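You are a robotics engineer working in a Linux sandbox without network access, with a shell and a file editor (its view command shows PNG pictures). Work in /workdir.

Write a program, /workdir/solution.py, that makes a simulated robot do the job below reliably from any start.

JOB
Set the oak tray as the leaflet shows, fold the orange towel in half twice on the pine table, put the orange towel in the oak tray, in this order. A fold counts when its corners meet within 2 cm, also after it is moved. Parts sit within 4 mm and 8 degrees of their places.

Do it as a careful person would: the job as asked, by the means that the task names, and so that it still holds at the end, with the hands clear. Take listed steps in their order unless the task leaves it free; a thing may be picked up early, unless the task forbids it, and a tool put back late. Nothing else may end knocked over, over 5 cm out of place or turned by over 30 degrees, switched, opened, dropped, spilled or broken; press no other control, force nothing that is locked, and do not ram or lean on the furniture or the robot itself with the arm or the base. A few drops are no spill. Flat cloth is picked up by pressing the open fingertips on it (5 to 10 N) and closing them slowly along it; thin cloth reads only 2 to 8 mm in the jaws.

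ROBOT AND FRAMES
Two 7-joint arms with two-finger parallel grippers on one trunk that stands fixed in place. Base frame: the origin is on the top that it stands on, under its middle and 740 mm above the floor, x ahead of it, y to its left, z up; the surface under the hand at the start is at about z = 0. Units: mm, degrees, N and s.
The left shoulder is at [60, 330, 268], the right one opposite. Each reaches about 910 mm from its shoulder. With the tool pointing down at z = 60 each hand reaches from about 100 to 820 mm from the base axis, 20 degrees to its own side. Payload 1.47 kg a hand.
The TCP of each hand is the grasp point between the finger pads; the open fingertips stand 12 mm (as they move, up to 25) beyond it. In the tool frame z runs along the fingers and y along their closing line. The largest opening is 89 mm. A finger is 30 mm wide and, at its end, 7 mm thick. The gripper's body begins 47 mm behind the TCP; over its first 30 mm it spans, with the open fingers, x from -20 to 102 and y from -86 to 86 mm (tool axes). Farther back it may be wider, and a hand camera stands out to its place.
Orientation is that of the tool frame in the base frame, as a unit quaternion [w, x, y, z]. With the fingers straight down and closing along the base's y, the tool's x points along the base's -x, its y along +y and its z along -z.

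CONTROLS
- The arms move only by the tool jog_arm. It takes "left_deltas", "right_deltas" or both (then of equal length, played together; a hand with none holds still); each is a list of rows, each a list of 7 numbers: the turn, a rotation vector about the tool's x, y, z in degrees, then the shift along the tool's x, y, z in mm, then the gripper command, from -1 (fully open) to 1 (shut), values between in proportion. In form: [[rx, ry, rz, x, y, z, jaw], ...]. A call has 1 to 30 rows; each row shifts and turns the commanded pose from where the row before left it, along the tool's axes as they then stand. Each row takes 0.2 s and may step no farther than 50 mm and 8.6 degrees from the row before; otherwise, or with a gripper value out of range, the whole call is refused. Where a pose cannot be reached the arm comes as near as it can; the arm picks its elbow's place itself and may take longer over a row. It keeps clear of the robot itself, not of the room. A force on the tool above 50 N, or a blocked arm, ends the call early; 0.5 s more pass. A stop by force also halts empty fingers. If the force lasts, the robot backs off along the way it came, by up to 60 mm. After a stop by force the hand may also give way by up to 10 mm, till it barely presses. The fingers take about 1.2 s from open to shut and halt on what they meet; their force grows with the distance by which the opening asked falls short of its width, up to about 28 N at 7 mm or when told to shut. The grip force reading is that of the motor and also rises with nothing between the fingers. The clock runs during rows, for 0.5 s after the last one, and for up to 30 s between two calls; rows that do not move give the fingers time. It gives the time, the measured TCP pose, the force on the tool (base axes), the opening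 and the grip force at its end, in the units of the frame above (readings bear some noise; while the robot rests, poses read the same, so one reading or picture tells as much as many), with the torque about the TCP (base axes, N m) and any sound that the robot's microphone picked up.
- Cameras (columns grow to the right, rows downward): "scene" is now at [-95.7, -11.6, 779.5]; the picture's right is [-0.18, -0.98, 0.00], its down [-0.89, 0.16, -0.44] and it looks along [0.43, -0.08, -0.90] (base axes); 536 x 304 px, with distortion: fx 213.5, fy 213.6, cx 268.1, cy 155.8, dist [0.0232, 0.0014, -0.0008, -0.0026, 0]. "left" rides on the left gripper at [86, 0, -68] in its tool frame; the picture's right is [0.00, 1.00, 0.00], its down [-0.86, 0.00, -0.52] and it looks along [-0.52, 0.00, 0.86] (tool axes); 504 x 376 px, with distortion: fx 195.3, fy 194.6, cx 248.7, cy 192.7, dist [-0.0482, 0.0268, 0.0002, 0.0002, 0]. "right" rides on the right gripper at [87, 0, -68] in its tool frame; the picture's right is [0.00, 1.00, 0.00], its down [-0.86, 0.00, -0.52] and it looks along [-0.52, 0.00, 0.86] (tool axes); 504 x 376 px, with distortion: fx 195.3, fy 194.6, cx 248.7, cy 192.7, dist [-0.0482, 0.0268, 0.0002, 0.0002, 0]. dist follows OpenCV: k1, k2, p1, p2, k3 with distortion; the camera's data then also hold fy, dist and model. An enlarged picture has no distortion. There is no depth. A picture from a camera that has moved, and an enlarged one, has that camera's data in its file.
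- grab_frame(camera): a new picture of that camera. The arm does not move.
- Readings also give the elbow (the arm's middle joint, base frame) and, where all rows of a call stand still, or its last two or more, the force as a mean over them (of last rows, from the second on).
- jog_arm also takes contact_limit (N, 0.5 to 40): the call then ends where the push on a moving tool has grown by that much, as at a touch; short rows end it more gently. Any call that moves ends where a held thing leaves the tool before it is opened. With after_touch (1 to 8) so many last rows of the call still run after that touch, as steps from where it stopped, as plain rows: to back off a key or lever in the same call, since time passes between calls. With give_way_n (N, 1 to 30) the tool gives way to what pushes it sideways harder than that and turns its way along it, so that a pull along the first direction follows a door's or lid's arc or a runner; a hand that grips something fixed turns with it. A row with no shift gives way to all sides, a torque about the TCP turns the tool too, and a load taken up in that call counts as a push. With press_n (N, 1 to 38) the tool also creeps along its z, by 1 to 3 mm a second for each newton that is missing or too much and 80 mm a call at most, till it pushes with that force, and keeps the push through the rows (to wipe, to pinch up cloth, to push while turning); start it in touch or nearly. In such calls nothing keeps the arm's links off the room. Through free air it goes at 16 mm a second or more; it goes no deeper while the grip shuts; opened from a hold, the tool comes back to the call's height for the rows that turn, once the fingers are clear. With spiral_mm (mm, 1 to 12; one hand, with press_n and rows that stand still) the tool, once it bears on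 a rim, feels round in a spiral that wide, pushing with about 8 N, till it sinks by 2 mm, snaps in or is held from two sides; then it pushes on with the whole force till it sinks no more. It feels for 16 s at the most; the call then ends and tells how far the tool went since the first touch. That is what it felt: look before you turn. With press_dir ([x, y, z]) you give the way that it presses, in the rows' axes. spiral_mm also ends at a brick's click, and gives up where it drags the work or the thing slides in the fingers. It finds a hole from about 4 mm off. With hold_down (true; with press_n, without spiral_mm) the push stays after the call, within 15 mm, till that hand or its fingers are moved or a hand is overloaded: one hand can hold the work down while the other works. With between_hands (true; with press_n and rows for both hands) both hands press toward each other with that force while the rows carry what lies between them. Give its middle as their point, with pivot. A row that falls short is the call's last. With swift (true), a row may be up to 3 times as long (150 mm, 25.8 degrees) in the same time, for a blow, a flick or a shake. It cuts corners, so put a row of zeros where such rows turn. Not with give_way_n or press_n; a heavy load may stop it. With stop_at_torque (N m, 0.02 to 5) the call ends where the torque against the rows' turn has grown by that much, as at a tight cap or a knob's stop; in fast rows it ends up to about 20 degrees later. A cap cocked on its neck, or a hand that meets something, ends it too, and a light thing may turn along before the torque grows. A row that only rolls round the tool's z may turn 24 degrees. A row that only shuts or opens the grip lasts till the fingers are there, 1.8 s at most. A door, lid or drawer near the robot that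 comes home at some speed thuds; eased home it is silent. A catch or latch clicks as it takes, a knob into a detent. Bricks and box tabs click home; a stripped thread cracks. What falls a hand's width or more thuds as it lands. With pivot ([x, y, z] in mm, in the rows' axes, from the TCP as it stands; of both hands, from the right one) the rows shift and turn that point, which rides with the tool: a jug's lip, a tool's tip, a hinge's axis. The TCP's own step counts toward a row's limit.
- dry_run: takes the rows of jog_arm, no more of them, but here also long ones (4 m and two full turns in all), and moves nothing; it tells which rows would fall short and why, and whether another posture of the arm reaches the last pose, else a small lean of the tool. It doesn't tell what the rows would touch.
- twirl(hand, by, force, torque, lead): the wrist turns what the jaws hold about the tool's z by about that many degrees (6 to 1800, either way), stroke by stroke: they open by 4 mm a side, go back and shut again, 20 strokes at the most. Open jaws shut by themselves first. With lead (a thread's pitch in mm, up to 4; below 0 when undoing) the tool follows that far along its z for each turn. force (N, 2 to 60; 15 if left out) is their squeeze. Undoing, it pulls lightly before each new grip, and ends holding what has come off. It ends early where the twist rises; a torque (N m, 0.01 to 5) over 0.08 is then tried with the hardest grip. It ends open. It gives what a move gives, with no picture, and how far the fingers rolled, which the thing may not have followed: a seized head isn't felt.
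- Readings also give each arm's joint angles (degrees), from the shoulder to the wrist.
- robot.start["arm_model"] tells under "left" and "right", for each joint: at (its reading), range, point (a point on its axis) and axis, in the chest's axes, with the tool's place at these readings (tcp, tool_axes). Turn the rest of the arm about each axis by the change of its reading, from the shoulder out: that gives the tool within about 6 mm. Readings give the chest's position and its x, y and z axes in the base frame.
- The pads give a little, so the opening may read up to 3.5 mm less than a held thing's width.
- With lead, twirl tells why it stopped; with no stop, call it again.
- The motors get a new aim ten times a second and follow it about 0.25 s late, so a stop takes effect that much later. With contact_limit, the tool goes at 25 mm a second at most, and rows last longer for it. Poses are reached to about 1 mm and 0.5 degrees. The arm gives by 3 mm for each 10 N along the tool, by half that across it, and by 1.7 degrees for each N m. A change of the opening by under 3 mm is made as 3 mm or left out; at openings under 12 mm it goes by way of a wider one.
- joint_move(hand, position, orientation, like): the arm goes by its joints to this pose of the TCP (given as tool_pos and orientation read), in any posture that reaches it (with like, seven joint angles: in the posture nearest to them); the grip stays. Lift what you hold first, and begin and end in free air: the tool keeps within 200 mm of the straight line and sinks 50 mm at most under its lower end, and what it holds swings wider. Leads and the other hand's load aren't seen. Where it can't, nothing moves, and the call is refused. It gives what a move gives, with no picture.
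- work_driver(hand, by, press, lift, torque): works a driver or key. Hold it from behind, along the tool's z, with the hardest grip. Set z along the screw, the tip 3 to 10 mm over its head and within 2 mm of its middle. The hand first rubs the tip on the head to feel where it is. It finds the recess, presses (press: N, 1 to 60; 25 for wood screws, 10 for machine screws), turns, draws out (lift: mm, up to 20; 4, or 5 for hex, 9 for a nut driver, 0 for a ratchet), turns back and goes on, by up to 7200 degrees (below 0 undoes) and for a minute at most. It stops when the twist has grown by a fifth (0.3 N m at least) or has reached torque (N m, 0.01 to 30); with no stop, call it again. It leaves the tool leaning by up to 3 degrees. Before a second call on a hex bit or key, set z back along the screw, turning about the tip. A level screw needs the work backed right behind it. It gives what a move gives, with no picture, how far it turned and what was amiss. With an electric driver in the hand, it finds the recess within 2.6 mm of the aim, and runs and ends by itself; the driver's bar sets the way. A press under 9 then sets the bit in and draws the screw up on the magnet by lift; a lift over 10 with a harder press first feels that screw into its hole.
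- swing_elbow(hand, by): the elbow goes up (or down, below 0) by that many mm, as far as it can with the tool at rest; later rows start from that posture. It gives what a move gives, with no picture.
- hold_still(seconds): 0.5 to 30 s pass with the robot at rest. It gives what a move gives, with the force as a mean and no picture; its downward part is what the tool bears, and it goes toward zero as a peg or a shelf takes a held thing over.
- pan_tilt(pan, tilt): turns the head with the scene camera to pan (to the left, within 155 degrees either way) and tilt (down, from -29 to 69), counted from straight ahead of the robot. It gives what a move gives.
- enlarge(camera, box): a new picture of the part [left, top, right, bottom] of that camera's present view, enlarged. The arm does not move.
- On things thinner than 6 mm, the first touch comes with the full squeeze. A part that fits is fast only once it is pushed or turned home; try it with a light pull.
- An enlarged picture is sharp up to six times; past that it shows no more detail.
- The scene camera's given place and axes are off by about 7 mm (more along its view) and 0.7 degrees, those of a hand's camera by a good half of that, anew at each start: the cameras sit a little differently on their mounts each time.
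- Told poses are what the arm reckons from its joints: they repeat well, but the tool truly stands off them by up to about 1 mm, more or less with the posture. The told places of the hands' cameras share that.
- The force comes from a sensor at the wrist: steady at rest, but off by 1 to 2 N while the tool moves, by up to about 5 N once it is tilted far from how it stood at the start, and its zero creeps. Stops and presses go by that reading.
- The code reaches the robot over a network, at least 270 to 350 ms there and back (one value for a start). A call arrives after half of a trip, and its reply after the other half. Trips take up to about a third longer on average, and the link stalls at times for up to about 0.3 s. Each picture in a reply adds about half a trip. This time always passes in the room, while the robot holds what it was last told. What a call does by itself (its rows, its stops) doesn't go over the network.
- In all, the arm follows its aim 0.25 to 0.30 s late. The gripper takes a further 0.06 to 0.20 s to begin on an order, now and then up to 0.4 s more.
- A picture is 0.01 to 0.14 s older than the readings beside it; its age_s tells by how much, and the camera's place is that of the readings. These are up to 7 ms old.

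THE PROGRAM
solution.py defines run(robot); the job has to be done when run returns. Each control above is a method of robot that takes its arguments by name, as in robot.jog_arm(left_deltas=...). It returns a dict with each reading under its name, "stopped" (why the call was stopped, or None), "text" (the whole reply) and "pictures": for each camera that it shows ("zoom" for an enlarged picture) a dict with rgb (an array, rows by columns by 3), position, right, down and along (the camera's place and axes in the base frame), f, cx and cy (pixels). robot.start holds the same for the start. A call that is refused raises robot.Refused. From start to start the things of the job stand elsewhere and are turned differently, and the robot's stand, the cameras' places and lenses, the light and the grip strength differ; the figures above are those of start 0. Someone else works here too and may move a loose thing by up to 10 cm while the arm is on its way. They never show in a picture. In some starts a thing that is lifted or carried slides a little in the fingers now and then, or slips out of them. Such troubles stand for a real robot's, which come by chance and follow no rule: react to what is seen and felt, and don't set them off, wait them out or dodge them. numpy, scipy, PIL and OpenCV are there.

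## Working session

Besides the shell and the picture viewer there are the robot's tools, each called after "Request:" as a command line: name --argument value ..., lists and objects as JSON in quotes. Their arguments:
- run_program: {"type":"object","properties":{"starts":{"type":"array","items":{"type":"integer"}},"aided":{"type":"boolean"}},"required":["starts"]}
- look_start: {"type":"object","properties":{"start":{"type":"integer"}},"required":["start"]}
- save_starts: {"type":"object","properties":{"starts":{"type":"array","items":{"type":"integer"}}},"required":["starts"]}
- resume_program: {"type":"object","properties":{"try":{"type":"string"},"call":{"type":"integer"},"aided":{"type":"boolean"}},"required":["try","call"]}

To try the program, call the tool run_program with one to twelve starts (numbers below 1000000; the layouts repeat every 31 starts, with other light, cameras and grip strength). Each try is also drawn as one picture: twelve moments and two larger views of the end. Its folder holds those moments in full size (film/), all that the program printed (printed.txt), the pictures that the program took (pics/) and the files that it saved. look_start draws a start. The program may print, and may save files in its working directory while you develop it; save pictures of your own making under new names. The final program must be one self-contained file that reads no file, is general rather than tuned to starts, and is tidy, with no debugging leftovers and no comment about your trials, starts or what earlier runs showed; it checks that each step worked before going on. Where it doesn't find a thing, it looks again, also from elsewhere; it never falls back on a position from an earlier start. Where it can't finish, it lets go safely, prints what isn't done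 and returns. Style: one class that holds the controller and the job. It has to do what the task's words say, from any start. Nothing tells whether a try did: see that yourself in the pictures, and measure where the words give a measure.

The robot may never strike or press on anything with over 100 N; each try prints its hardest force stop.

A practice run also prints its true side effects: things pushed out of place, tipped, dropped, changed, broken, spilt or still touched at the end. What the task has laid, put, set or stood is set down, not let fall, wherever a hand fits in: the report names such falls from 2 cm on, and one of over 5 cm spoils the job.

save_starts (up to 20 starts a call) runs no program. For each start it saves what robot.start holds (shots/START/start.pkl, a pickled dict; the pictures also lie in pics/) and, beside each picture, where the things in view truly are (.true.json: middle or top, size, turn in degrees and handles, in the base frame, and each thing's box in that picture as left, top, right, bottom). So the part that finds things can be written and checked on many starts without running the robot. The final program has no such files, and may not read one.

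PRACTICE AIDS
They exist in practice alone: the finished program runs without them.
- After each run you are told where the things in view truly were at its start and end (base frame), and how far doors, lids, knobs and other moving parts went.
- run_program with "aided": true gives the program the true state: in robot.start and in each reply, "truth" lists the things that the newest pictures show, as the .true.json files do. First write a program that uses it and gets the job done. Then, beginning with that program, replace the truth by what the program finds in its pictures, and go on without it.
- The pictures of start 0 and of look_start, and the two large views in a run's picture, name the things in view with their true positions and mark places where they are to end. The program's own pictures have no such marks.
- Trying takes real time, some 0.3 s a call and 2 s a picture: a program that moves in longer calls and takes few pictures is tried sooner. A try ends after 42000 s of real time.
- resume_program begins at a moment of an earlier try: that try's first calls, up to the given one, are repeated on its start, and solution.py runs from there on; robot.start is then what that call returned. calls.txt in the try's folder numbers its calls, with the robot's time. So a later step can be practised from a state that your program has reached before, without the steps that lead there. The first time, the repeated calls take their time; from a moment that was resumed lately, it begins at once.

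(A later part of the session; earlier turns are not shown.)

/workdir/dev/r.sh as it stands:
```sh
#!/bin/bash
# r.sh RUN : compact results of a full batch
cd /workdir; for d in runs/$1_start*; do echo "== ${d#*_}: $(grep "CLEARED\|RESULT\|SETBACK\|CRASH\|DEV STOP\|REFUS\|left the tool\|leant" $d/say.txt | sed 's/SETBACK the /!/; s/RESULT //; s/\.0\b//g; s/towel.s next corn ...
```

Request:
run_program --starts '[630,637,632,638,640,314,636,626,646,648]' --aided true

```text
start 630: the program ran to its end; ended at 1004 s after 474 calls; force stops 0; side effects: none; picture: runs/102_start630/film.png
truly, at the start (base frame, mm): oak tray middle [554.0, -209.0, 12.0], turned 89.0 degrees; teal miniature middle [358.0, 33.0, 44.0], turned -80.0 degrees; pink miniature middle [362.0, 107.0, 44.0], turned -152.0 degrees; yellow miniature middle [418.0, 17.0, 36.0], turned -8.0 degrees; stoneware crock middle [345.0, -80.0, 31.0], turned 90.0 degrees; wide cork middle [345.0, -150.0, 19.0], turned 90.0 degrees; china dish middle [292.0, -320.0, 18.0], turned 17.0 degrees; olive soap tablet middle [345.0, -214.0, 19.0], turned 90.0 degrees; orange towel middle [535.0, 227.0, 22.0], its own corners [[527.0, 300.0, 3.0], [427.0, 202.0, 15.0], [622.0, 170.0, 3.0], [539.0, 298.0, 72.0]], 29% lying open; pine table top [340.0, -60.0, 0.0], turned -90.0 degrees; oak tray top [553.0, -247.0, 6.0], turned 89.0 degrees; toiletries board middle [345.0, -100.0, 4.0], turned 90.0 degrees; oak tray leaflet middle [171.0, -7.0, 133.0], turned 90.0 degrees
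truly, at the end (base frame, mm): oak tray middle [554.0, -209.0, 12.0], turned 89.0 degrees; teal miniature middle [527.0, -118.0, 42.0], turned -80.0 degrees; pink miniature middle [488.0, -117.0, 42.0], turned -153.0 degrees; yellow miniature middle [450.0, -116.0, 42.0], turned -10.0 degrees; stoneware crock middle [576.0, -118.0, 29.0], turned 89.0 degrees; wide cork middle [577.0, -118.0, 55.0], turned 89.0 degrees; china dish middle [648.0, -120.0, 18.0], turned 89.0 degrees; olive soap tablet middle [647.0, -119.0, 31.0], turned 89.0 degrees; orange towel middle [551.0, -246.0, 17.0], its own corners [[448.0, -302.0, 14.0], [446.0, -295.0, 20.0], [460.0, -291.0, 31.0], [451.0, -302.0, 9.0]], 27% lying open; pine table top [340.0, -60.0, 0.0], turned -90.0 degrees; oak tray top [554.0, -247.0, 6.0], turned 89.0 degrees; yellow t-shirt middle [606.0, -492.0, 31.0], its own corners (two of the hem, then the upper outer ends) [[574.0, -503.0, 9.0], [600.0, -510.0, 1.0], [664.0, -578.0, 1.0], [579.0, -392.0, 2.0]], the middle of its top edge [649.0, -475.0, 2.0], 22% lying open
Setback: stopped in row 14 (right hand): the held thing left the tool; the commanded pose is now the measured one

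start 637: the program ran to its end; ended at 950 s after 434 calls; force stops 0; side effects: none; picture: runs/102_start637/film.png
truly, at the start (base frame, mm): oak tray middle [571.0, -120.0, 12.0], turned 91.0 degrees; teal miniature middle [373.0, -89.0, 44.0], turned 93.0 degrees; pink miniature middle [332.0, 136.0, 44.0], turned -81.0 degrees; yellow miniature middle [345.0, 35.0, 44.0], turned 90.0 degrees; stoneware crock middle [423.0, 75.0, 23.0], turned 108.0 degrees; wide cork middle [376.0, -28.0, 19.0], turned 44.0 degrees; china dish middle [325.0, -254.0, 20.0], turned 151.0 degrees; olive soap tablet middle [306.0, -113.0, 19.0], turned 155.0 degrees; orange towel middle [521.0, 260.0, 22.0], its own corners [[507.0, 331.0, 3.0], [417.0, 223.0, 15.0], [610.0, 212.0, 3.0], [504.0, 330.0, 74.0]], 30% lying open; pine table top [340.0, -10.0, 0.0], turned -90.0 degrees; oak tray top [571.0, -158.0, 6.0], turned 91.0 degrees; yellow t-shirt middle [606.0, -441.0, 31.0], its own corners (two of the hem, then the upper outer ends) [[574.0, -453.0, 9.0], [600.0, -460.0, 1.0], [664.0, -528.0, 1.0], [579.0, -342.0, 2.0]], the middle of its top edge [650.0, -425.0, 2.0], 22% lying open; oak tray leaflet middle [163.0, 31.0, 133.0], turned 89.0 degrees; toiletries board middle [345.0, -50.0, 4.0], turned 90.0 degrees
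truly, at the end (base frame, mm): oak tray middle [571.0, -120.0, 12.0], turned 91.0 degrees; teal miniature middle [539.0, -31.0, 42.0], turned 95.0 degrees; pink miniature middle [501.0, -31.0, 42.0], turned -79.0 degrees; yellow miniature middle [461.0, -32.0, 42.0], turned 91.0 degrees; stoneware crock middle [589.0, -29.0, 29.0], turned 110.0 degrees; wide cork middle [589.0, -28.0, 55.0], turned 45.0 degrees; china dish middle [661.0, -27.0, 18.0], turned -88.0 degrees; olive soap tablet middle [661.0, -26.0, 31.0], turned 92.0 degrees; orange towel middle [570.0, -159.0, 17.0], its own corners [[474.0, -206.0, 27.0], [468.0, -213.0, 9.0], [464.0, -212.0, 15.0], [463.0, -212.0, 20.0]], 26% lying open; pine table top [340.0, -10.0, 0.0], turned -90.0 degrees; oak tray top [572.0, -158.0, 6.0], turned 91.0 degrees; yellow t-shirt middle [606.0, -441.0, 31.0], its own corners (two of the hem, then the upper outer ends) [[574.0, -453.0, 9.0], [600.0, -460.0, 1.0], [664.0, -528.0, 1.0], [579.0, -342.0, 2.0]], the middle of its top edge [650.0, -425.0, 2.0], 22% lying open
Setback: the towel's next corner does not lie on top

start 632: the program ran to its end; ended at 985 s after 445 calls; force stops 0; side effects: none; picture: runs/102_start632/film.png
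truly, at the start (base frame, mm): oak tray middle [573.0, -149.0, 12.0], turned 89.0 degrees; teal miniature middle [437.0, 41.0, 14.0], turned 88.0 degrees; pink miniature middle [372.0, 213.0, 14.0], turned -1.0 degrees; yellow miniature middle [345.0, 35.0, 44.0], turned 90.0 degrees; stoneware crock middle [345.0, -30.0, 31.0], turned 90.0 degrees; wide cork middle [418.0, 107.0, 11.0], turned -75.0 degrees; china dish middle [311.0, -276.0, 19.0], turned -45.0 degrees; olive soap tablet middle [312.0, -110.0, 19.0], turned -143.0 degrees; orange towel middle [633.0, 265.0, 23.0], its own corners [[617.0, 337.0, 3.0], [528.0, 230.0, 15.0], [718.0, 216.0, 3.0], [637.0, 337.0, 79.0]], 29% lying open; pine table top [340.0, -10.0, 0.0], turned -90.0 degrees; oak tray top [572.0, -187.0, 6.0], turned 89.0 degrees; oak tray leaflet middle [168.0, 2.0, 133.0], turned 90.0 degrees; toiletries board middle [345.0, -50.0, 4.0], turned 90.0 degrees
truly, at the end (base frame, mm): oak tray middle [573.0, -148.0, 12.0], turned 89.0 degrees; teal miniature middle [546.0, -57.0, 42.0], turned 27.0 degrees; pink miniature middle [507.0, -57.0, 42.0], turned -52.0 degrees; yellow miniature middle [468.0, -57.0, 42.0], turned 89.0 degrees; stoneware crock middle [594.0, -58.0, 29.0], turned 88.0 degrees; wide cork middle [595.0, -58.0, 55.0], turned -76.0 degrees; china dish middle [667.0, -60.0, 18.0], turned 89.0 degrees; olive soap tablet middle [668.0, -60.0, 31.0], turned -91.0 degrees; orange towel middle [566.0, -187.0, 18.0], its own corners [[466.0, -243.0, 14.0], [463.0, -248.0, 20.0], [477.0, -245.0, 26.0], [468.0, -243.0, 9.0]], 27% lying open; pine table top [340.0, -10.0, 0.0], turned -90.0 degrees; oak tray top [572.0, -186.0, 6.0], turned 89.0 degrees; yellow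 t-shirt middle [606.0, -442.0, 31.0], its own corners (two of the hem, then the upper outer ends) [[574.0, -453.0, 9.0], [600.0, -460.0, 1.0], [664.0, -528.0, 1.0], [579.0, -342.0, 2.0]], the middle of its top edge [649.0, -425.0, 2.0], 22% lying open

start 638: the program ran to its end; ended at 771 s after 375 calls; force stops 0; side effects: none; picture: runs/102_start638/film.png
truly, at the start (base frame, mm): oak tray middle [556.0, -136.0, 12.0], turned 94.0 degrees; teal miniature middle [422.0, 43.0, 36.0], turned -6.0 degrees; pink miniature middle [347.0, 153.0, 44.0], turned -83.0 degrees; yellow miniature middle [348.0, 73.0, 44.0], turned -26.0 degrees; stoneware crock middle [339.0, -27.0, 31.0], turned 92.0 degrees; wide cork middle [342.0, -97.0, 19.0], turned 92.0 degrees; china dish middle [329.0, -250.0, 20.0], turned -177.0 degrees; olive soap tablet middle [344.0, -161.0, 19.0], turned 92.0 degrees; orange towel middle [623.0, 314.0, 18.0], its own corners [[589.0, 371.0, 3.0], [532.0, 237.0, 15.0], [717.0, 290.0, 3.0], [672.0, 392.0, 4.0]], 32% lying open; pine table top [340.0, -10.0, 0.0], turned -90.0 degrees; oak tray top [558.0, -174.0, 6.0], turned 94.0 degrees; oak tray leaflet middle [166.0, -14.0, 133.0], turned 89.0 degrees; toiletries board middle [340.0, -47.0, 4.0], turned 92.0 degrees
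truly, at the end (base frame, mm): oak tray middle [556.0, -136.0, 12.0], turned 94.0 degrees; teal miniature middle [521.0, -49.0, 42.0], turned -2.0 degrees; pink miniature middle [481.0, -52.0, 42.0], turned -49.0 degrees; yellow miniature middle [444.0, -54.0, 42.0], turned -22.0 degrees; stoneware crock middle [571.0, -44.0, 29.0], turned 96.0 degrees; wide cork middle [571.0, -43.0, 55.0], turned 96.0 degrees; china dish middle [641.0, -40.0, 18.0], turned -86.0 degrees; olive soap tablet middle [642.0, -40.0, 31.0], turned 94.0 degrees; orange towel middle [551.0, -174.0, 17.0], its own corners [[461.0, -244.0, 14.0], [456.0, -242.0, 19.0], [469.0, -243.0, 28.0], [463.0, -243.0, 9.0]], 26% lying open; pine table top [340.0, -10.0, 0.0], turned -90.0 degrees; oak tray top [559.0, -174.0, 6.0], turned 94.0 degrees; yellow t-shirt middle [606.0, -442.0, 31.0], its own corners (two of the hem, then the upper outer ends) [[574.0, -453.0, 9.0], [600.0, -460.0, 1.0], [664.0, -528.0, 1.0], [579.0, -342.0, 2.0]], the middle of its top edge [649.0, -425.0, 2.0], 22% lying open

start 640: the program ran to its end; ended at 1698 s after 789 calls; force stops 0; side effects: none; picture: runs/102_start640/film.png
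truly, at the start (base frame, mm): oak tray middle [570.0, -185.0, 12.0], turned 86.0 degrees; teal miniature middle [354.0, 74.0, 44.0], turned 29.0 degrees; pink miniature middle [349.0, 167.0, 44.0], turned -28.0 degrees; yellow miniature middle [415.0, 87.0, 36.0], turned -83.0 degrees; stoneware crock middle [338.0, -32.0, 31.0], turned 91.0 degrees; wide cork middle [340.0, -102.0, 19.0], turned 91.0 degrees; china dish middle [298.0, -246.0, 20.0], turned 98.0 degrees; olive soap tablet middle [362.0, -168.0, 19.0], turned -12.0 degrees; orange towel middle [570.0, 265.0, 22.0], its own corners [[562.0, 339.0, 3.0], [465.0, 237.0, 15.0], [657.0, 211.0, 3.0], [564.0, 329.0, 78.0]], 29% lying open; pine table top [340.0, -10.0, 0.0], turned -90.0 degrees; oak tray top [567.0, -223.0, 6.0], turned 86.0 degrees; toiletries board middle [339.0, -52.0, 4.0], turned 91.0 degrees; oak tray leaflet middle [174.0, 16.0, 133.0], turned 90.0 degrees
truly, at the end (base frame, mm): oak tray middle [570.0, -185.0, 12.0], turned 86.0 degrees; teal miniature middle [548.0, -92.0, 42.0], turned 25.0 degrees; pink miniature middle [510.0, -90.0, 42.0], turned 149.0 degrees; yellow miniature middle [470.0, -88.0, 42.0], turned -87.0 degrees; stoneware crock middle [597.0, -96.0, 29.0], turned 88.0 degrees; wide cork middle [597.0, -95.0, 55.0], turned 87.0 degrees; china dish middle [668.0, -101.0, 18.0], turned 86.0 degrees; olive soap tablet middle [666.0, -101.0, 31.0], turned -94.0 degrees; orange towel middle [561.0, -222.0, 17.0], its own corners [[453.0, -273.0, 20.0], [459.0, -281.0, 14.0], [460.0, -277.0, 9.0], [471.0, -277.0, 28.0]], 26% lying open; pine table top [340.0, -10.0, 0.0], turned -90.0 degrees; oak tray top [567.0, -223.0, 6.0], turned 86.0 degrees; yellow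 t-shirt middle [606.0, -442.0, 31.0], its own corners (two of the hem, then the upper outer ends) [[574.0, -453.0, 9.0], [600.0, -460.0, 1.0], [664.0, -528.0, 1.0], [579.0, -342.0, 2.0]], the middle of its top edge [649.0, -425.0, 2.0], 22% lying open
Setback: stopped in row 7 (right hand): the held thing left the tool; the commanded pose is now the measured one
Setback: the corners lie too far apart with this side of the towel outward
Setback: the hands do not hold opposite corners
Setback: the hands do not hold opposite corners

start 314: the program ran to its end; ended at 772 s after 377 calls; force stops 0; side effects: none; picture: runs/102_start314/film.png
truly, at the start (base frame, mm): oak tray middle [577.0, -181.0, 12.0], turned 89.0 degrees; teal miniature middle [387.0, 99.0, 44.0], turned -121.0 degrees; pink miniature middle [345.0, 147.0, 44.0], turned 90.0 degrees; yellow miniature middle [329.0, 65.0, 44.0], turned 85.0 degrees; stoneware crock middle [371.0, -28.0, 31.0], turned -157.0 degrees; wide cork middle [353.0, -102.0, 19.0], turned 3.0 degrees; china dish middle [324.0, -261.0, 20.0], turned 79.0 degrees; olive soap tablet middle [345.0, -164.0, 19.0], turned 90.0 degrees; orange towel middle [598.0, 281.0, 20.0], its own corners [[573.0, 349.0, 3.0], [493.0, 234.0, 15.0], [687.0, 241.0, 3.0], [671.0, 328.0, 9.0]], 30% lying open; pine table top [340.0, -10.0, 0.0], turned -90.0 degrees; oak tray top [576.0, -219.0, 6.0], turned 89.0 degrees; yellow t-shirt middle [606.0, -441.0, 31.0], its own corners (two of the hem, then the upper outer ends) [[574.0, -453.0, 9.0], [600.0, -460.0, 1.0], [664.0, -528.0, 1.0], [579.0, -342.0, 2.0]], the middle of its top edge [650.0, -425.0, 2.0], 22% lying open; oak tray leaflet middle [165.0,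 21.0, 133.0], turned 91.0 degrees; toiletries board middle [345.0, -50.0, 4.0], turned 90.0 degrees
truly, at the end (base frame, mm): oak tray middle [578.0, -181.0, 12.0], turned 89.0 degrees; teal miniature middle [552.0, -91.0, 42.0], turned -123.0 degrees; pink miniature middle [513.0, -89.0, 42.0], turned 96.0 degrees; yellow miniature middle [473.0, -88.0, 42.0], turned 83.0 degrees; stoneware crock middle [601.0, -91.0, 29.0], turned -158.0 degrees; wide cork middle [601.0, -90.0, 55.0], turned -28.0 degrees; china dish middle [672.0, -94.0, 18.0], turned 88.0 degrees; olive soap tablet middle [671.0, -94.0, 31.0], turned 88.0 degrees; orange towel middle [575.0, -214.0, 17.0], its own corners [[476.0, -268.0, 14.0], [467.0, -269.0, 18.0], [483.0, -271.0, 29.0], [481.0, -267.0, 9.0]], 27% lying open; pine table top [340.0, -10.0, 0.0], turned -90.0 degrees; oak tray top [577.0, -219.0, 6.0], turned 89.0 degrees; yellow t-shirt middle [606.0, -441.0, 31.0], its own corners (two of the hem, then the upper outer ends) [[574.0, -453.0, 9.0], [600.0, -460.0, 1.0], [664.0, -528.0, 1.0], [579.0, -342.0, 2.0]], the middle of its top edge [650.0, -425.0, 2.0], 22% lying open

start 636: the program ran to its end; ended at 873 s after 411 calls; force stops 0; side effects: none; picture: runs/102_start636/film.png
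truly, at the start (base frame, mm): oak tray middle [582.0, -255.0, 12.0], turned 91.0 degrees; teal miniature middle [423.0, 7.0, 36.0], turned -96.0 degrees; pink miniature middle [333.0, 54.0, 44.0], turned -152.0 degrees; yellow miniature middle [345.0, -65.0, 44.0], turned 90.0 degrees; stoneware crock middle [345.0, -130.0, 31.0], turned 90.0 degrees; wide cork middle [320.0, -196.0, 19.0], turned 46.0 degrees; china dish middle [345.0, -337.0, 20.0], turned 90.0 degrees; olive soap tablet middle [329.0, -265.0, 19.0], turned 177.0 degrees; orange towel middle [552.0, 164.0, 21.0], its own corners [[523.0, 225.0, 3.0], [465.0, 90.0, 15.0], [652.0, 141.0, 3.0], [525.0, 237.0, 65.0]], 30% lying open; pine table top [340.0, -110.0, 0.0], turned -90.0 degrees; oak tray top [583.0, -293.0, 6.0], turned 91.0 degrees; toiletries board middle [345.0, -150.0, 4.0], turned 90.0 degrees; oak tray leaflet middle [165.0, -34.0, 133.0], turned 89.0 degrees
truly, at the end (base frame, mm): oak tray middle [582.0, -255.0, 12.0], turned 91.0 degrees; teal miniature middle [552.0, -164.0, 42.0], turned -95.0 degrees; pink miniature middle [513.0, -165.0, 42.0], turned -151.0 degrees; yellow miniature middle [474.0, -166.0, 42.0], turned 91.0 degrees; stoneware crock middle [600.0, -163.0, 29.0], turned 91.0 degrees; wide cork middle [601.0, -163.0, 55.0], turned 17.0 degrees; china dish middle [673.0, -162.0, 18.0], turned 91.0 degrees; olive soap tablet middle [673.0, -162.0, 31.0], turned 91.0 degrees; orange towel middle [581.0, -291.0, 18.0], its own corners [[481.0, -352.0, 14.0], [480.0, -351.0, 20.0], [490.0, -351.0, 29.0], [489.0, -352.0, 9.0]], 26% lying open; pine table top [340.0, -110.0, 0.0], turned -90.0 degrees; oak tray top [583.0, -293.0, 6.0], turned 91.0 degrees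; yellow t-shirt middle [606.0, -542.0, 31.0], its own corners (two of the hem, then the upper outer ends) [[574.0, -553.0, 9.0], [600.0, -560.0, 1.0], [664.0, -628.0, 1.0], [579.0, -442.0, 2.0]], the middle of its top edge [649.0, -525.0, 2.0], 22% lying open; toiletries board middle [345.0, -150.0, 4.0], turned 90.0 degrees

start 626: the program ran to its end; ended at 1540 s after 687 calls; force stops 0; side effects: none; picture: runs/102_start626/film.png
truly, at the start (base frame, mm): oak tray middle [581.0, -158.0, 12.0], turned 90.0 degrees; teal miniature middle [386.0, -84.0, 44.0], turned 13.0 degrees; pink miniature middle [353.0, 164.0, 44.0], turned -154.0 degrees; yellow miniature middle [424.0, 103.0, 14.0], turned -90.0 degrees; stoneware crock middle [325.0, -97.0, 31.0], turned 73.0 degrees; wide cork middle [414.0, 23.0, 11.0], turned 141.0 degrees; china dish middle [325.0, -250.0, 20.0], turned 88.0 degrees; olive soap tablet middle [345.0, -164.0, 19.0], turned 90.0 degrees; orange towel middle [595.0, 190.0, 22.0], its own corners [[589.0, 261.0, 3.0], [490.0, 159.0, 14.0], [680.0, 138.0, 3.0], [594.0, 264.0, 66.0]], 27% lying open; pine table top [340.0, -10.0, 0.0], turned -90.0 degrees; oak tray top [581.0, -196.0, 6.0], turned 90.0 degrees; toiletries board middle [345.0, -50.0, 4.0], turned 90.0 degrees; oak tray leaflet middle [180.0, 36.0, 133.0], turned 89.0 degrees; yellow t-shirt middle [606.0, -442.0, 31.0], its own corners (two of the hem, then the upper outer ends) [[574.0, -453.0, 9.0], [600.0, -460.0, 1.0], [664.0, -528.0, 1.0], [579.0, -342.0, 2.0]], the middle of its top edge [649.0, -425.0, 2.0], 22% lying open
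truly, at the end (base frame, mm): oak tray middle [581.0, -158.0, 12.0], turned 90.0 degrees; teal miniature middle [553.0, -68.0, 42.0], turned 13.0 degrees; pink miniature middle [514.0, -68.0, 42.0], turned -123.0 degrees; yellow miniature middle [475.0, -67.0, 42.0], turned 50.0 degrees; stoneware crock middle [602.0, -68.0, 29.0], turned 73.0 degrees; wide cork middle [603.0, -67.0, 55.0], turned 141.0 degrees; china dish middle [674.0, -68.0, 18.0], turned -91.0 degrees; olive soap tablet middle [674.0, -67.0, 31.0], turned -91.0 degrees; orange towel middle [573.0, -195.0, 17.0], its own corners [[481.0, -254.0, 26.0], [476.0, -251.0, 9.0], [471.0, -251.0, 14.0], [472.0, -257.0, 19.0]], 27% lying open; pine table top [340.0, -10.0, 0.0], turned -90.0 degrees; oak tray top [581.0, -196.0, 6.0], turned 90.0 degrees; yellow t-shirt middle [606.0, -442.0, 31.0], its own corners (two of the hem, then the upper outer ends) [[574.0, -453.0, 9.0], [600.0, -460.0, 1.0], [664.0, -528.0, 1.0], [579.0, -342.0, 2.0]], the middle of its top edge [649.0, -425.0, 2.0], 22% lying open
Setback: the towel's next corner does not lie on top
Setback: the hands do not hold opposite corners
Setback: the jaws did not get the towel
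Setback: the hands do not hold opposite corners
Setback: stopped in row 11 (right hand): the held thing left the tool; the commanded pose is now the measured one
Setback: the towel's next corner does not lie on top

start 646: the program ran to its end; ended at 776 s after 392 calls; force stops 0; side effects: none; picture: runs/102_start646/film.png
truly, at the start (base frame, mm): oak tray middle [572.0, -280.0, 12.0], turned 94.0 degrees; teal miniature middle [345.0, -9.0, 44.0], turned 90.0 degrees; pink miniature middle [334.0, 67.0, 44.0], turned -172.0 degrees; yellow miniature middle [408.0, 4.0, 36.0], turned -87.0 degrees; stoneware crock middle [328.0, -136.0, 31.0], turned -160.0 degrees; wide cork middle [397.0, -72.0, 15.0], turned 176.0 degrees; china dish middle [357.0, -378.0, 19.0], turned 119.0 degrees; olive soap tablet middle [345.0, -264.0, 19.0], turned 90.0 degrees; orange towel middle [610.0, 153.0, 20.0], its own corners [[618.0, 221.0, 3.0], [491.0, 137.0, 12.0], [665.0, 87.0, 3.0], [683.0, 190.0, 4.0]], 31% lying open; pine table top [340.0, -110.0, 0.0], turned -90.0 degrees; oak tray top [575.0, -318.0, 6.0], turned 94.0 degrees; toiletries board middle [345.0, -150.0, 4.0], turned 90.0 degrees; oak tray leaflet middle [175.0, -27.0, 133.0], turned 91.0 degrees
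truly, at the end (base frame, mm): oak tray middle [572.0, -280.0, 12.0], turned 94.0 degrees; teal miniature middle [538.0, -193.0, 42.0], turned 94.0 degrees; pink miniature middle [499.0, -195.0, 42.0], turned -168.0 degrees; yellow miniature middle [460.0, -197.0, 42.0], turned -81.0 degrees; stoneware crock middle [587.0, -189.0, 29.0], turned -156.0 degrees; wide cork middle [588.0, -189.0, 55.0], turned -179.0 degrees; china dish middle [659.0, -184.0, 18.0], turned 94.0 degrees; olive soap tablet middle [659.0, -184.0, 31.0], turned 94.0 degrees; orange towel middle [570.0, -315.0, 18.0], its own corners [[479.0, -387.0, 14.0], [470.0, -383.0, 18.0], [486.0, -381.0, 29.0], [484.0, -384.0, 9.0]], 27% lying open; pine table top [340.0, -110.0, 0.0], turned -90.0 degrees; oak tray top [575.0, -318.0, 6.0], turned 94.0 degrees; yellow t-shirt middle [606.0, -542.0, 31.0], its own corners (two of the hem, then the upper outer ends) [[574.0, -553.0, 9.0], [600.0, -560.0, 1.0], [664.0, -628.0, 1.0], [579.0, -442.0, 2.0]], the middle of its top edge [649.0, -525.0, 2.0], 22% lying open; toiletries board middle [345.0, -150.0, 4.0], turned 90.0 degrees

start 648: the program ran to its end; ended at 2220 s after 988 calls; force stops 0; side effects: none; picture: runs/102_start648/film.png
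truly, at the start (base frame, mm): oak tray middle [573.0, -180.0, 12.0], turned 90.0 degrees; teal miniature middle [342.0, 46.0, 44.0], turned -17.0 degrees; pink miniature middle [341.0, 151.0, 44.0], turned 90.0 degrees; yellow miniature middle [418.0, 115.0, 36.0], turned 72.0 degrees; stoneware crock middle [341.0, -26.0, 31.0], turned 90.0 degrees; wide cork middle [335.0, -90.0, 19.0], turned -142.0 degrees; china dish middle [317.0, -277.0, 18.0], turned -146.0 degrees; olive soap tablet middle [341.0, -160.0, 19.0], turned 90.0 degrees; orange towel middle [649.0, 296.0, 22.0], its own corners [[625.0, 363.0, 3.0], [549.0, 242.0, 14.0], [749.0, 257.0, -1.0], [623.0, 356.0, 58.0]], 30% lying open; pine table top [340.0, -10.0, 0.0], turned -90.0 degrees; oak tray top [573.0, -218.0, 6.0], turned 90.0 degrees; toiletries board middle [341.0, -46.0, 4.0], turned 90.0 degrees; oak tray leaflet middle [172.0, 38.0, 133.0], turned 86.0 degrees
truly, at the end (base frame, mm): oak tray middle [573.0, -180.0, 12.0], turned 90.0 degrees; teal miniature middle [545.0, -90.0, 42.0], turned -17.0 degrees; pink miniature middle [507.0, -89.0, 42.0], turned 89.0 degrees; yellow miniature middle [467.0, -88.0, 42.0], turned 72.0 degrees; stoneware crock middle [593.0, -89.0, 29.0], turned 90.0 degrees; wide cork middle [594.0, -88.0, 55.0], turned -143.0 degrees; china dish middle [666.0, -89.0, 18.0], turned -90.0 degrees; olive soap tablet middle [665.0, -89.0, 31.0], turned 90.0 degrees; orange towel middle [568.0, -217.0, 17.0], its own corners [[474.0, -267.0, 27.0], [467.0, -273.0, 9.0], [465.0, -270.0, 14.0], [462.0, -272.0, 20.0]], 26% lying open; pine table top [340.0, -10.0, 0.0], turned -90.0 degrees; oak tray top [573.0, -218.0, 6.0], turned 90.0 degrees; yellow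 t-shirt middle [606.0, -442.0, 31.0], its own corners (two of the hem, then the upper outer ends) [[574.0, -453.0, 9.0], [600.0, -460.0, 1.0], [664.0, -528.0, 1.0], [579.0, -342.0, 2.0]], the middle of its top edge [649.0, -425.0, 2.0], 22% lying open
Setback: the towel's next corner does not lie on top
Setback: stopped in row 10 (left hand): the held thing left the tool; the commanded pose is now the measured one
Setback: the towel's next corner does not lie on top
Setback: the corners lie too far apart with this side of the towel outward
Setback: the hands do not hold opposite corners
Setback: the hands do not hold opposite corners
Setback: the hands do not hold opposite corners
Setback: the jaws did not get the towel
Setback: the towel's next corner does not lie on top
Setback: the corners lie too far apart with this side of the towel outward
Setback: the hands do not hold opposite corners
```

```bash
cd /workdir; dev/r.sh 102
```

```text
== start314: #259 11min CLEARED 740 18.3;#312 16min face 1;#328 18min fold1 [4,1] [7,.00] over [14,18,20,27] [1,2,-.00,-.00];#352 19min stagger 17 [[4,1],[2,8],[2,-9]] 3D 22.6 17.2;#352 19min fold2 17 [[4,1],[2,8],[2,-9]] 3D 22.6 [.00,-9.4];#360 20min gripped 15 [[13,-3],[14,0],[10,-12]] 3D 24.6 9;#369 21min end 16 [[-5,-1],[2,-4],[-14,-2]] 3D 20.5 [200,136] 254;#375 21min CLEARED 740 17.9;#377 22min undone [];
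== start626: #285 13min CLEARED 740 39;#343 !flap;#370 !hands do not hold opposite corners;#390 !jaws did not get the towel;#434 !hands do not hold opposite corners;#506 34min turned;#519 SLIP;#519 SETBACK stopped in row 11 (right hand): the held thing left the tool; the commanded pose is now;#562 !flap;#613 44min turned;#618 45min face 1;#637 48min fold1 [6,-1] [2,-3] over [17,23,25,27] [1,-.00,2,-1];#661 49min stagger 9 [[4,-2],[4,5],[4,-4]] 3D 24.8 9.7;#661 49min fold2 9 [[4,-2],[4,5],[4,-4]] 3D 24.8 [.00,-2.9];#669 50min gripped 11 [[2,-5],[8,-2],[8,-8]] 3D 18.8 9.5;#679 51min end 10 [[-5,0],[5,-3],[-4,-6]] 3D 18 [196,134] 250;#685 52min CLEARED 740 39;#687 52min undone [];
== start630: #282 13min CLEARED 740 -10.7;#332 SLIP;#332 SETBACK stopped in row 14 (right hand): the held thing left the tool; the commanded pose is now;#407 24min face 1;#425 26min fold1 [3,-4] [7,-2] over [17,20,20,27] [1,-3,-2,-4];#449 27min stagger 17 [[4,-3],[-11,5],[-2,-7]] 3D 33 13.7;#449 27min fold2 17 [[4,-3],[-11,5],[-2,-7]] 3D 33 [.00,-3.6];#457 28min gripped 11 [[2,-4],[-8,-2],[-5,-10]] 3D 19.5 9.1;#466 29min end 16 [[-3,0],[9,11],[-5,7]] 3D 26.2 [198,134] 252;#472 29min CLEARED 740 -10.4;#474 29min undone [];
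== start632: #317 15min CLEARED 741 50;#376 20min face 1;#396 24min fold1 [1,-3] [2,1] over [18,19,25,27] [3,-.00,-1,-.00];#420 25min stagger 15 [[1,-2],[-3,6],[-3,-9]] 3D 22 15.2;#420 25min fold2 15 [[1,-2],[-3,6],[-3,-9]] 3D 22 [.00,-1.3];#428 26min gripped 12 [[2,-4],[7,0],[6,-11]] 3D 21.1 9.9;#437 27min end 14 [[-2,0],[9,-2],[-5,-5]] 3D 19.3 [199,133] 254;#443 27min CLEARED 741 49;#445 27min undone [];
== start636: #258 11min CLEARED 740 -56;#343 19min face 1;#361 22min fold1 [1,-4] [5,-2] over [19,20,21,26] [4,.00,.00,-2];#385 23min stagger 13 [[1,-4],[-4,4],[-1,-9]] 3D 24.7 13.2;#385 23min fold2 13 [[1,-4],[-4,4],[-1,-9]] 3D 24.7 [.00,-3.8];#393 24min gripped 9 [[4,-5],[3,-2],[1,-9]] 3D 19.3 9.1;#403 25min end 10 [[-8,0],[1,1],[-9,1]] 3D 20 [196,135] 251;#409 25min CLEARED 740 -56;#411 25min undone [];
== start637: #266 12min CLEARED 739 81;#311 !flap;#361 22min turned;#366 22min face 1;#384 24min fold1 [8,-3] [4,-2] over [15,23,22,26] [2,-1,2,.00];#408 26min stagger 10 [[4,-3],[-4,3],[3,-5]] 3D 23.5 10.2;#408 26min fold2 10 [[4,-3],[-4,3],[3,-5]] 3D 23.5 [.00,-3.8];#416 26min gripped 11 [[3,-5],[2,-3],[7,-9]] 3D 19.6 9.4;#426 28min end 12 [[-4,1],[6,7],[-5,1]] 3D 20.2 [194,133] 250;#432 28min CLEARED 739 81;#434 28min undone [];
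== start638: #257 12min CLEARED 740 70;#309 16min face 1;#326 18min fold1 [3,1] [6,.00] over [17,20,19,25] [1,2,2,2];#350 20min stagger 15 [[4,0],[0,7],[1,-8]] 3D 28.9 15.2;#350 20min fold2 15 [[4,0],[0,7],[1,-8]] 3D 28.9 [.00,-4.3];#358 20min gripped 11 [[9,-4],[7,-2],[6,-10]] 3D 21.4 9.5;#367 22min end 13 [[-2,-1],[6,0],[-7,1]] 3D 19.9 [197,137] 250;#373 22min CLEARED 740 70;#375 22min undone [];
== start640: #83 SLIP;#83 SETBACK stopped in row 7 (right hand): the held thing left the tool; the commanded pose is now t;#324 14min CLEARED 741 20.3;#395 22min face 1;#413 24min fold1 [3,-2] [5,.00] over [18,21,22,27] [1,-1,-2,-2];#437 26min stagger 26 [[2,-2],[-17,17],[-5,-1]] 3D 36 21.2;#437 !corners lie too far apart with this side of the towel outward;#486 !hands do not hold opposite corners;#595 !hands do not hold opposite corners;#651 45min turned;#723 51min face -1;#740 54min fold1 [4,3] [1,2] over [12,16,25,26] [-4,-1,-4,-2];#764 55min stagger 15 [[5,3],[7,13],[5,-2]] 3D 34 16.7;#764 55min fold2 15 [[5,3],[7,13],[5,-2]] 3D 34 [.00,-4.3];#772 56min gripped 13 [[11,-3],[11,3],[6,-9]] 3D 20.1 9.6;#781 57min end 18 [[-1,-4],[11,0],[-7,4]] 3D 22 [203,142] 262;#787 57min CLEARED 741 20.4;#789 57min undone [];
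== start646: #258 11min CLEARED 739 -74;#324 17min face 1;#342 20min fold1 [4,1] [5,-1] over [16,20,20,25] [.00,1,-1,-2];#366 21min stagger 18 [[4,0],[-5,7],[-3,-11]] 3D 24.6 18.2;#366 21min fold2 18 [[4,0],[-5,7],[-3,-11]] 3D 24.6 [.00,-7.3];#374 22min gripped 12 [[10,-2],[4,-1],[4,-12]] 3D 22.8 8.8;#384 23min end 16 [[-5,-3],[2,3],[-14,1]] 3D 20.3 [202,137] 257;#390 23min CLEARED 739 -75;#392 23min undone [];
== start648: #258 12min CLEARED 738 16.6;#312 !flap;#325 SLIP;#325 SETBACK stopped in row 10 (left hand): the held thing left the tool; the commanded pose is now ;#364 !flap;#424 26min face -1;#441 28min fold1 [5,3] [-1,3] over [14,19,23,22] [-3,.00,-4,-1];#465 29min stagger 21 [[5,3],[1,13],[-2,-8]] 3D 27.3 19.2;#465 !corners lie too far apart with this side of the towel outward;#507 !hands do not hold opposite corners;#554 !hands do not hold opposite corners;#595 !hands do not hold opposite corners;#617 !jaws did not get the towel;#662 !flap;#716 52min face -1;#734 55min fold1 [7,4] [2,5] over [12,19,18,20] [-2,2,-5,-.00];#758 56min stagger 19 [[6,4],[-3,10],[-5,-9]] 3D 22.6 20.7;#758 !corners lie too far apart with this side of the towel outward;#794 !hands do not hold opposite corners;#857 67min turned;#919 72min face 1;#938 74min fold1 [1,.00] [2,-1] over [15,16,23,25] [.00,.00,1,.00];#962 75min stagger 11 [[2,0],[-3,5],[4,-4]] 3D 21.8 10.2;#962 75min fold2 11 [[2,0],[-3,5],[4,-4]] 3D 21.8 [.00,-4.7];#970 76min gripped 12 [[3,-3],[3,-3],[7,-10]] 3D 19.3 9.2;#980 77min end 13 [[-2,3],[7,6],[-5,1]] 3D 20.2 [196,136] 258;#986 77min CLEARED 738 16.6;#988 77min undone [];
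```

```bash
cd /workdir; cp -r src tmp/src_102; cat src/5_tray.py
```

```text
    # ------------------------------------------------------------ setting the tray

    def seat(self, name):
        """The pose in which a part is to end."""
        if name in self.HOLDER:
            holder = self.where[self.HOLDER[name]]
            return holder[0] + self.SEAT_HEIGHT[name] * UP, rot(UP * bearing(holder[1][:, 0]))
        height = TRAY_FLOOR + SHAPES[name].rest_height(np.eye(3))
        return compose(self.where["tray"], (at(WELLS[name], height), np.eye(3)))

    def seated(self, name):
        off, turn = compose(inverse(self.seat(name)), self.where[name])
        aligned = SHAPES[name].round or abs(wrap(bearing(turn[:, 0]), 180)) < 6
        centred = norm(off[:2]) < (3 if name == "soap" else 5)
        down = abs(off[2]) < (4 if name in ("crock", "cork", "dish") else 10)
        return centred and aligned and down and angle_between(turn[:, 2], UP) < 7

    def holds(self, name, pitches):
        """Ways to take a part: the tool's pose in the part's frame, and the part's width between the fingers."""
        shape, axes = SHAPES[name], self.where[name][1]
        level = bearing(axes[2]) if shape.round else 0
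        for yaw, pitch in itertools.product(range(0, 360, 15 if shape.round else 90), pitches):
            tool = attitude(level + yaw) @ rot(LEFT * pitch)
            width = np.ptp(shape.points @ tool[:, 1])
            if width < 65 and abs(axes[2] @ tool[:, 1]) < (0.45 if axes[2, 2] > 0.7 else 0.2):
                yield (self.GRIP_HEIGHT[name] * UP - (tip_length(width) - 6) * tool[:, 2], tool), width

    def route(self, grasp, target):
        """Over a part, down to it, up over everything, across and down."""
        return [(at(grasp[0] - 50 * grasp[1][:, 2], 160), grasp[1]), (grasp[0] - 50 * grasp[1][:, 2], grasp[1]), grasp,
                (at(grasp[0], 150), grasp[1]), (at(target[0], 150), target[1]), target]

    def choose(self, name, hands, pitches, goals):
        """The hand, hold, width and goal with the most room for the fingers and the arm; None if there is no room."""
        options = []
        for hold, width in self.holds(name, pitches):
            grasp = compose(self.where[name], hold)
            gap = min(self.clearance(placed(grasp, hand_cloud(w)), [name]) for w in (width, width + 16))
            options.append((min(gap, 10) - abs(wrap(split(grasp[1])[0] - 20)) / 90, gap, hold, width, grasp))
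        trials = []
        for merit, gap, hold, width, grasp in sorted(options, key=lambda option: -option[0])[:8]:
            ranked, cloud = [], hand_cloud(width + 12)
            for goal in goals:
                target = compose(goal, hold)
                end_gap = self.clearance(placed(target, cloud), [name, self.HOLDER.get(name)])
                turn = norm(rotvec(target[1] @ grasp[1].T))
                ranked.append((merit + min(end_gap, 10) - turn / 120, min(gap, end_gap), hold, width, grasp, goal))
            trials += sorted(ranked, key=lambda trial: -trial[0])[:8]
        best = None
        for _, gap, hold, width, grasp, goal in sorted(trials, key=lambda trial: -trial[0]):
            for hand in hands:
                if best is None or min(3 * gap, 8) > best[0]:
                    room = min(self.plan(hand, self.route(grasp, compose(goal, hold)))[0], 3 * gap, 8)
                    if best is None or room > best[0]:
                        best = room, hand, hold, width, goal
        return best[1:] if best and best[0] >= -6 else None

    def fetch(self, name, hand, hold, width, goal):
        """Takes a part and brings it over its goal, no higher than the things in its way call for."""
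        route = self.route(compose(self.where[name], hold), compose(goal, hold))
        self.park(other(hand))
        self.opening[hand] = width + 16
        self.ready(hand, route)
        for stage, care in zip(route[1:3], ({}, {"contact_limit": 5})):
            if not self.still_there(hand, name):
                raise Setback(f"the {name} has moved")
            if self.move(hand, stage, **care):
                raise Setback(f"the fingers met something on the way to the {name}")
        self.grip([hand], 0)
        if abs(self.width(hand) + 0.5 - width) > 5:
            raise Setback(f"the jaws did not get the {name}")
        self.held = name, hand, hold
        cloud = np.r_[hand_cloud(width), within(hold, SHAPES[name].points)]
        for height in range(int(max(route[2][0][2], route[5][0][2])) + 30, 200, 10):
            way = [(at(position, height), axes) for position, axes in route[3:5]]
            poses = tracks({hand: coordinates(hand, way[0])}, {hand: way[1:]}, 15, 8)[hand]
            if self.clearance(np.concatenate([placed(pose, cloud) for pose in poses]), [name]) > 30:
                break
        self.move(hand, *way, step=30)

    def let_go(self, hand, extra=12):
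        self.held = None
        self.grip([hand], self.width(hand) + extra)
        self.rise(hand, 160)
        self.opening[hand] = FULL_OPEN

    def free_spots(self, name):
        """Spots on the table that the right hand can reach, the clearest first."""
        spots = [p for p in box(range(420, 640, 20), range(-200, 240, 20), [5])
                 if norm((p - SHOULDER["right"])[:2]) < self.EASY_REACH - 10]
        spots.sort(key=lambda p: norm(p - [440, np.clip(self.where[name][0][1], 0, 160), 0]))
        return sorted(spots, key=lambda p: -min(self.clearance(p + ring(0, 25), [name], table=False), 20))

    def set_down(self, spot):
        """Lowers the held part onto the table, turned as it is."""
        name, hand, hold = self.held
        axes = self.where[name][1]
        target = compose((at(spot, SHAPES[name].rest_height(axes)), axes), hold)
        if norm((self.pose(hand)[0] - target[0])[:2]) > 20:
            self.rise(hand, 150)
            self.ready(hand, [(at(target[0], 150), target[1]), target])
        self.move(hand, raised(target, 25), step=30)
        self.move(hand, raised(target, -6), contact_limit=3, step=3)
        self.let_go(hand, 20)

    def stand_up(self, name):
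        """Stands a part upright on a free spot of the table, where the right hand can take it."""
        height = SHAPES[name].rest_height(np.eye(3))
        goals = [(at(spot, height), axes) for spot in self.free_spots(name)[:12:2] for axes in turned(45)]
        upright = self.where[name][1][2, 2] > 0.7
        for pitches in ([0], [-18, 18], [-35, 35]) if upright else ([-65, -45, -35, 35, 45, 65],):
            if choice := self.choose(name, ("right", "left"), pitches, goals):
                self.fetch(name, *choice)
                return self.set_down(choice[-1][0])
        raise Setback(f"there is no room to take the {name}")

    def insert(self, name):
        """Takes an upright part and lowers it into its place, trying spots round about while it lands on a rim."""
        goals = [compose(self.seat(name), (np.zeros(3), axes)) for axes in turned(30 if SHAPES[name].round else 180)]
        choice = self.choose(name, ["right"], [0], goals)
        if not choice:
            return self.stand_up(name)
        hand, hold, width, goal = choice
        over_seat = compose(inverse(self.seat(name)), compose(goal, hold))
        self.fetch(name, hand, hold, width, goal)
        if not self.still_there(hand, self.HOLDER.get(name, "tray")):
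            self.inspect_tray()
        target = compose(self.seat(name), over_seat)
        self.move(hand, (at(target[0], self.pose(hand)[0][2]), target[1]), raised(target, 32), step=25)
        for radius, angle in [(0, 0), *itertools.product((3, 6), range(0, 360, 60))]:
            aim = target[0] + radius * toward(angle + 10 * radius), target[1]
            if radius:
                lifted = raised(self.pose(hand), 15)
                self.move(hand, lifted, (at(aim[0], lifted[0][2]), aim[1]), step=8)
            self.move(hand, raised(aim, -3), contact_limit=3, step=2.5)
            if self.pose(hand)[0][2] - target[0][2] > 4:
                self.press(hand, 8)
            if name in self.HOLDER or self.pose(hand)[0][2] - target[0][2] < 9.5:
                self.let_go(hand)
                self.where[name] = compose(aim, inverse(hold))
                return
        raise Setback(f"the {name} does not go in")

    def press_cork(self, hand):
        """Pushes the cork home with the shut fingertips, no harder than it takes."""
        position = self.where["cork"][0]
        home = spot(position, attitude(20), self.seat("crock")[0][2] + self.SEAT_HEIGHT["cork"] + 10.5)
        self.opening[hand] = 8
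        self.ready(hand, [raised(home, 70), home])
        self.move(hand, raised(home, 16), step=25)
        self.move(hand, raised(home, -3), contact_limit=3, step=2.5)
        for force in (12, 24, 36):
            self.press(hand, force)
            if self.pose(hand)[0][2] < home[0][2] + 1:
                break
        self.rise(hand, 150)
        self.opening[hand] = FULL_OPEN

    def level_camera(self):
        """The tray lies on the table, so the height at which it is seen is an error of the right camera's mount."""
        views = self.inspect("tray")
        seen = np.array([placed(fit_wells(view, self.where["tray"], WELLS.values(), True), at(WELLS["teal"], 0))
                         for view in views])
        errors = seen - at(seen.mean(0), 0)
        self.mount["right"][:3] -= np.mean([error @ view.told[1] for error, view in zip(errors, views)], 0)

    def inspect_tray(self):
        """Measures the tray, finely by its empty wells. The parts set in it go along if it has been moved."""
        before = self.where["tray"]
        views = self.inspect("tray")
        level = at(self.where["tray"][0], 0), self.where["tray"][1]
        wells = [well for name, well in WELLS.items() if name not in self.set]
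        first, second = (fit_wells(view, level, wells, False) if wells else level for view in views)
        self.where["tray"] = (first[0] + second[0]) / 2, rot(rotvec(second[1] @ first[1].T) / 2) @ first[1]
        if norm(self.where["tray"][0] - before[0]) > 8:
            for name in self.set:
                self.where[name] = compose(self.where["tray"], compose(inverse(before), self.where[name]))
        return views

    def check_tray(self):
        """Looks whether all parts show in their places; those that don't are to be set anew."""
        views = self.inspect_tray()
        for view in views:
            view.clear[:] = 1
        for name in set(self.set) - set(self.HOLDER.values()):
            points = placed(self.where[name], 0.9 * SHAPES[name].points)
            if colour_vote(SHAPES[name].colour, views, points[None]).mean() < 0.1:
                self.inspect(name)
                if not self.seated(name):
                    self.set.remove(name)
        if len(self.set) < len(PARTS):
            raise Setback("the parts have not stayed in their places")

    def make_room(self, name):
        """Starts afresh, measures the loose parts near a part anew, and moves one away that is close beside it."""
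        for hand in SIDE:
            self.park(hand)
        gaps = {near: norm(self.where[near][0] - self.where[name][0]) for near in PARTS if near not in (name, *self.set)}
        for near in sorted(gaps, key=gaps.get)[:3]:
            if gaps[near] < 160:
                self.inspect(near)
            if norm(self.where[near][0] - self.where[name][0]) < 60:
                return self.stand_up(near)

    def set_part(self, name):
        setbacks = pressed = 0
        for attempt in range(14):
            with self.attempt(self.free_hands):
                if setbacks >= 2:
                    setbacks = 0
                    self.make_room(name)
                setbacks += 1
                if name in WELLS and attempt == 0:
                    self.inspect_tray()
                self.inspect(name)
                if name in WELLS and attempt and not self.seated(name):
                    self.inspect_tray()
                off, turn = compose(inverse(self.seat(name)), self.where[name])
                in_mouth = name == "cork" and norm(off[:2]) < 5 and turn[2, 2] > 0.97
                if in_mouth and not (pressed and self.seated(name)):
                    pressed += 1
                    self.press_cork("right")
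                elif self.seated(name):
                    return self.set.append(name)
                elif turn[2, 2] < 0.7 or norm((self.where[name][0] - SHOULDER["right"])[:2]) > self.EASY_REACH:
                    self.stand_up(name)
                else:
                    self.insert(name)
                setbacks -= 1
        raise Setback(f"the {name} is not in its place")

    def free_hands(self):
        for free in self.free_spots(self.held[0])[:40:5] if self.held else ():
            with contextlib.suppress(Setback):
                if self.held:
                    self.set_down(free)
        for hand in SIDE:
            if self.opening[hand] < FULL_OPEN:
                self.let_go(hand, 12 * (self.opening[hand] == 0))

    def set_tray(self):
        for name in PARTS:
            if name not in self.set:
                self.set_part(name)
        self.check_tray()
```

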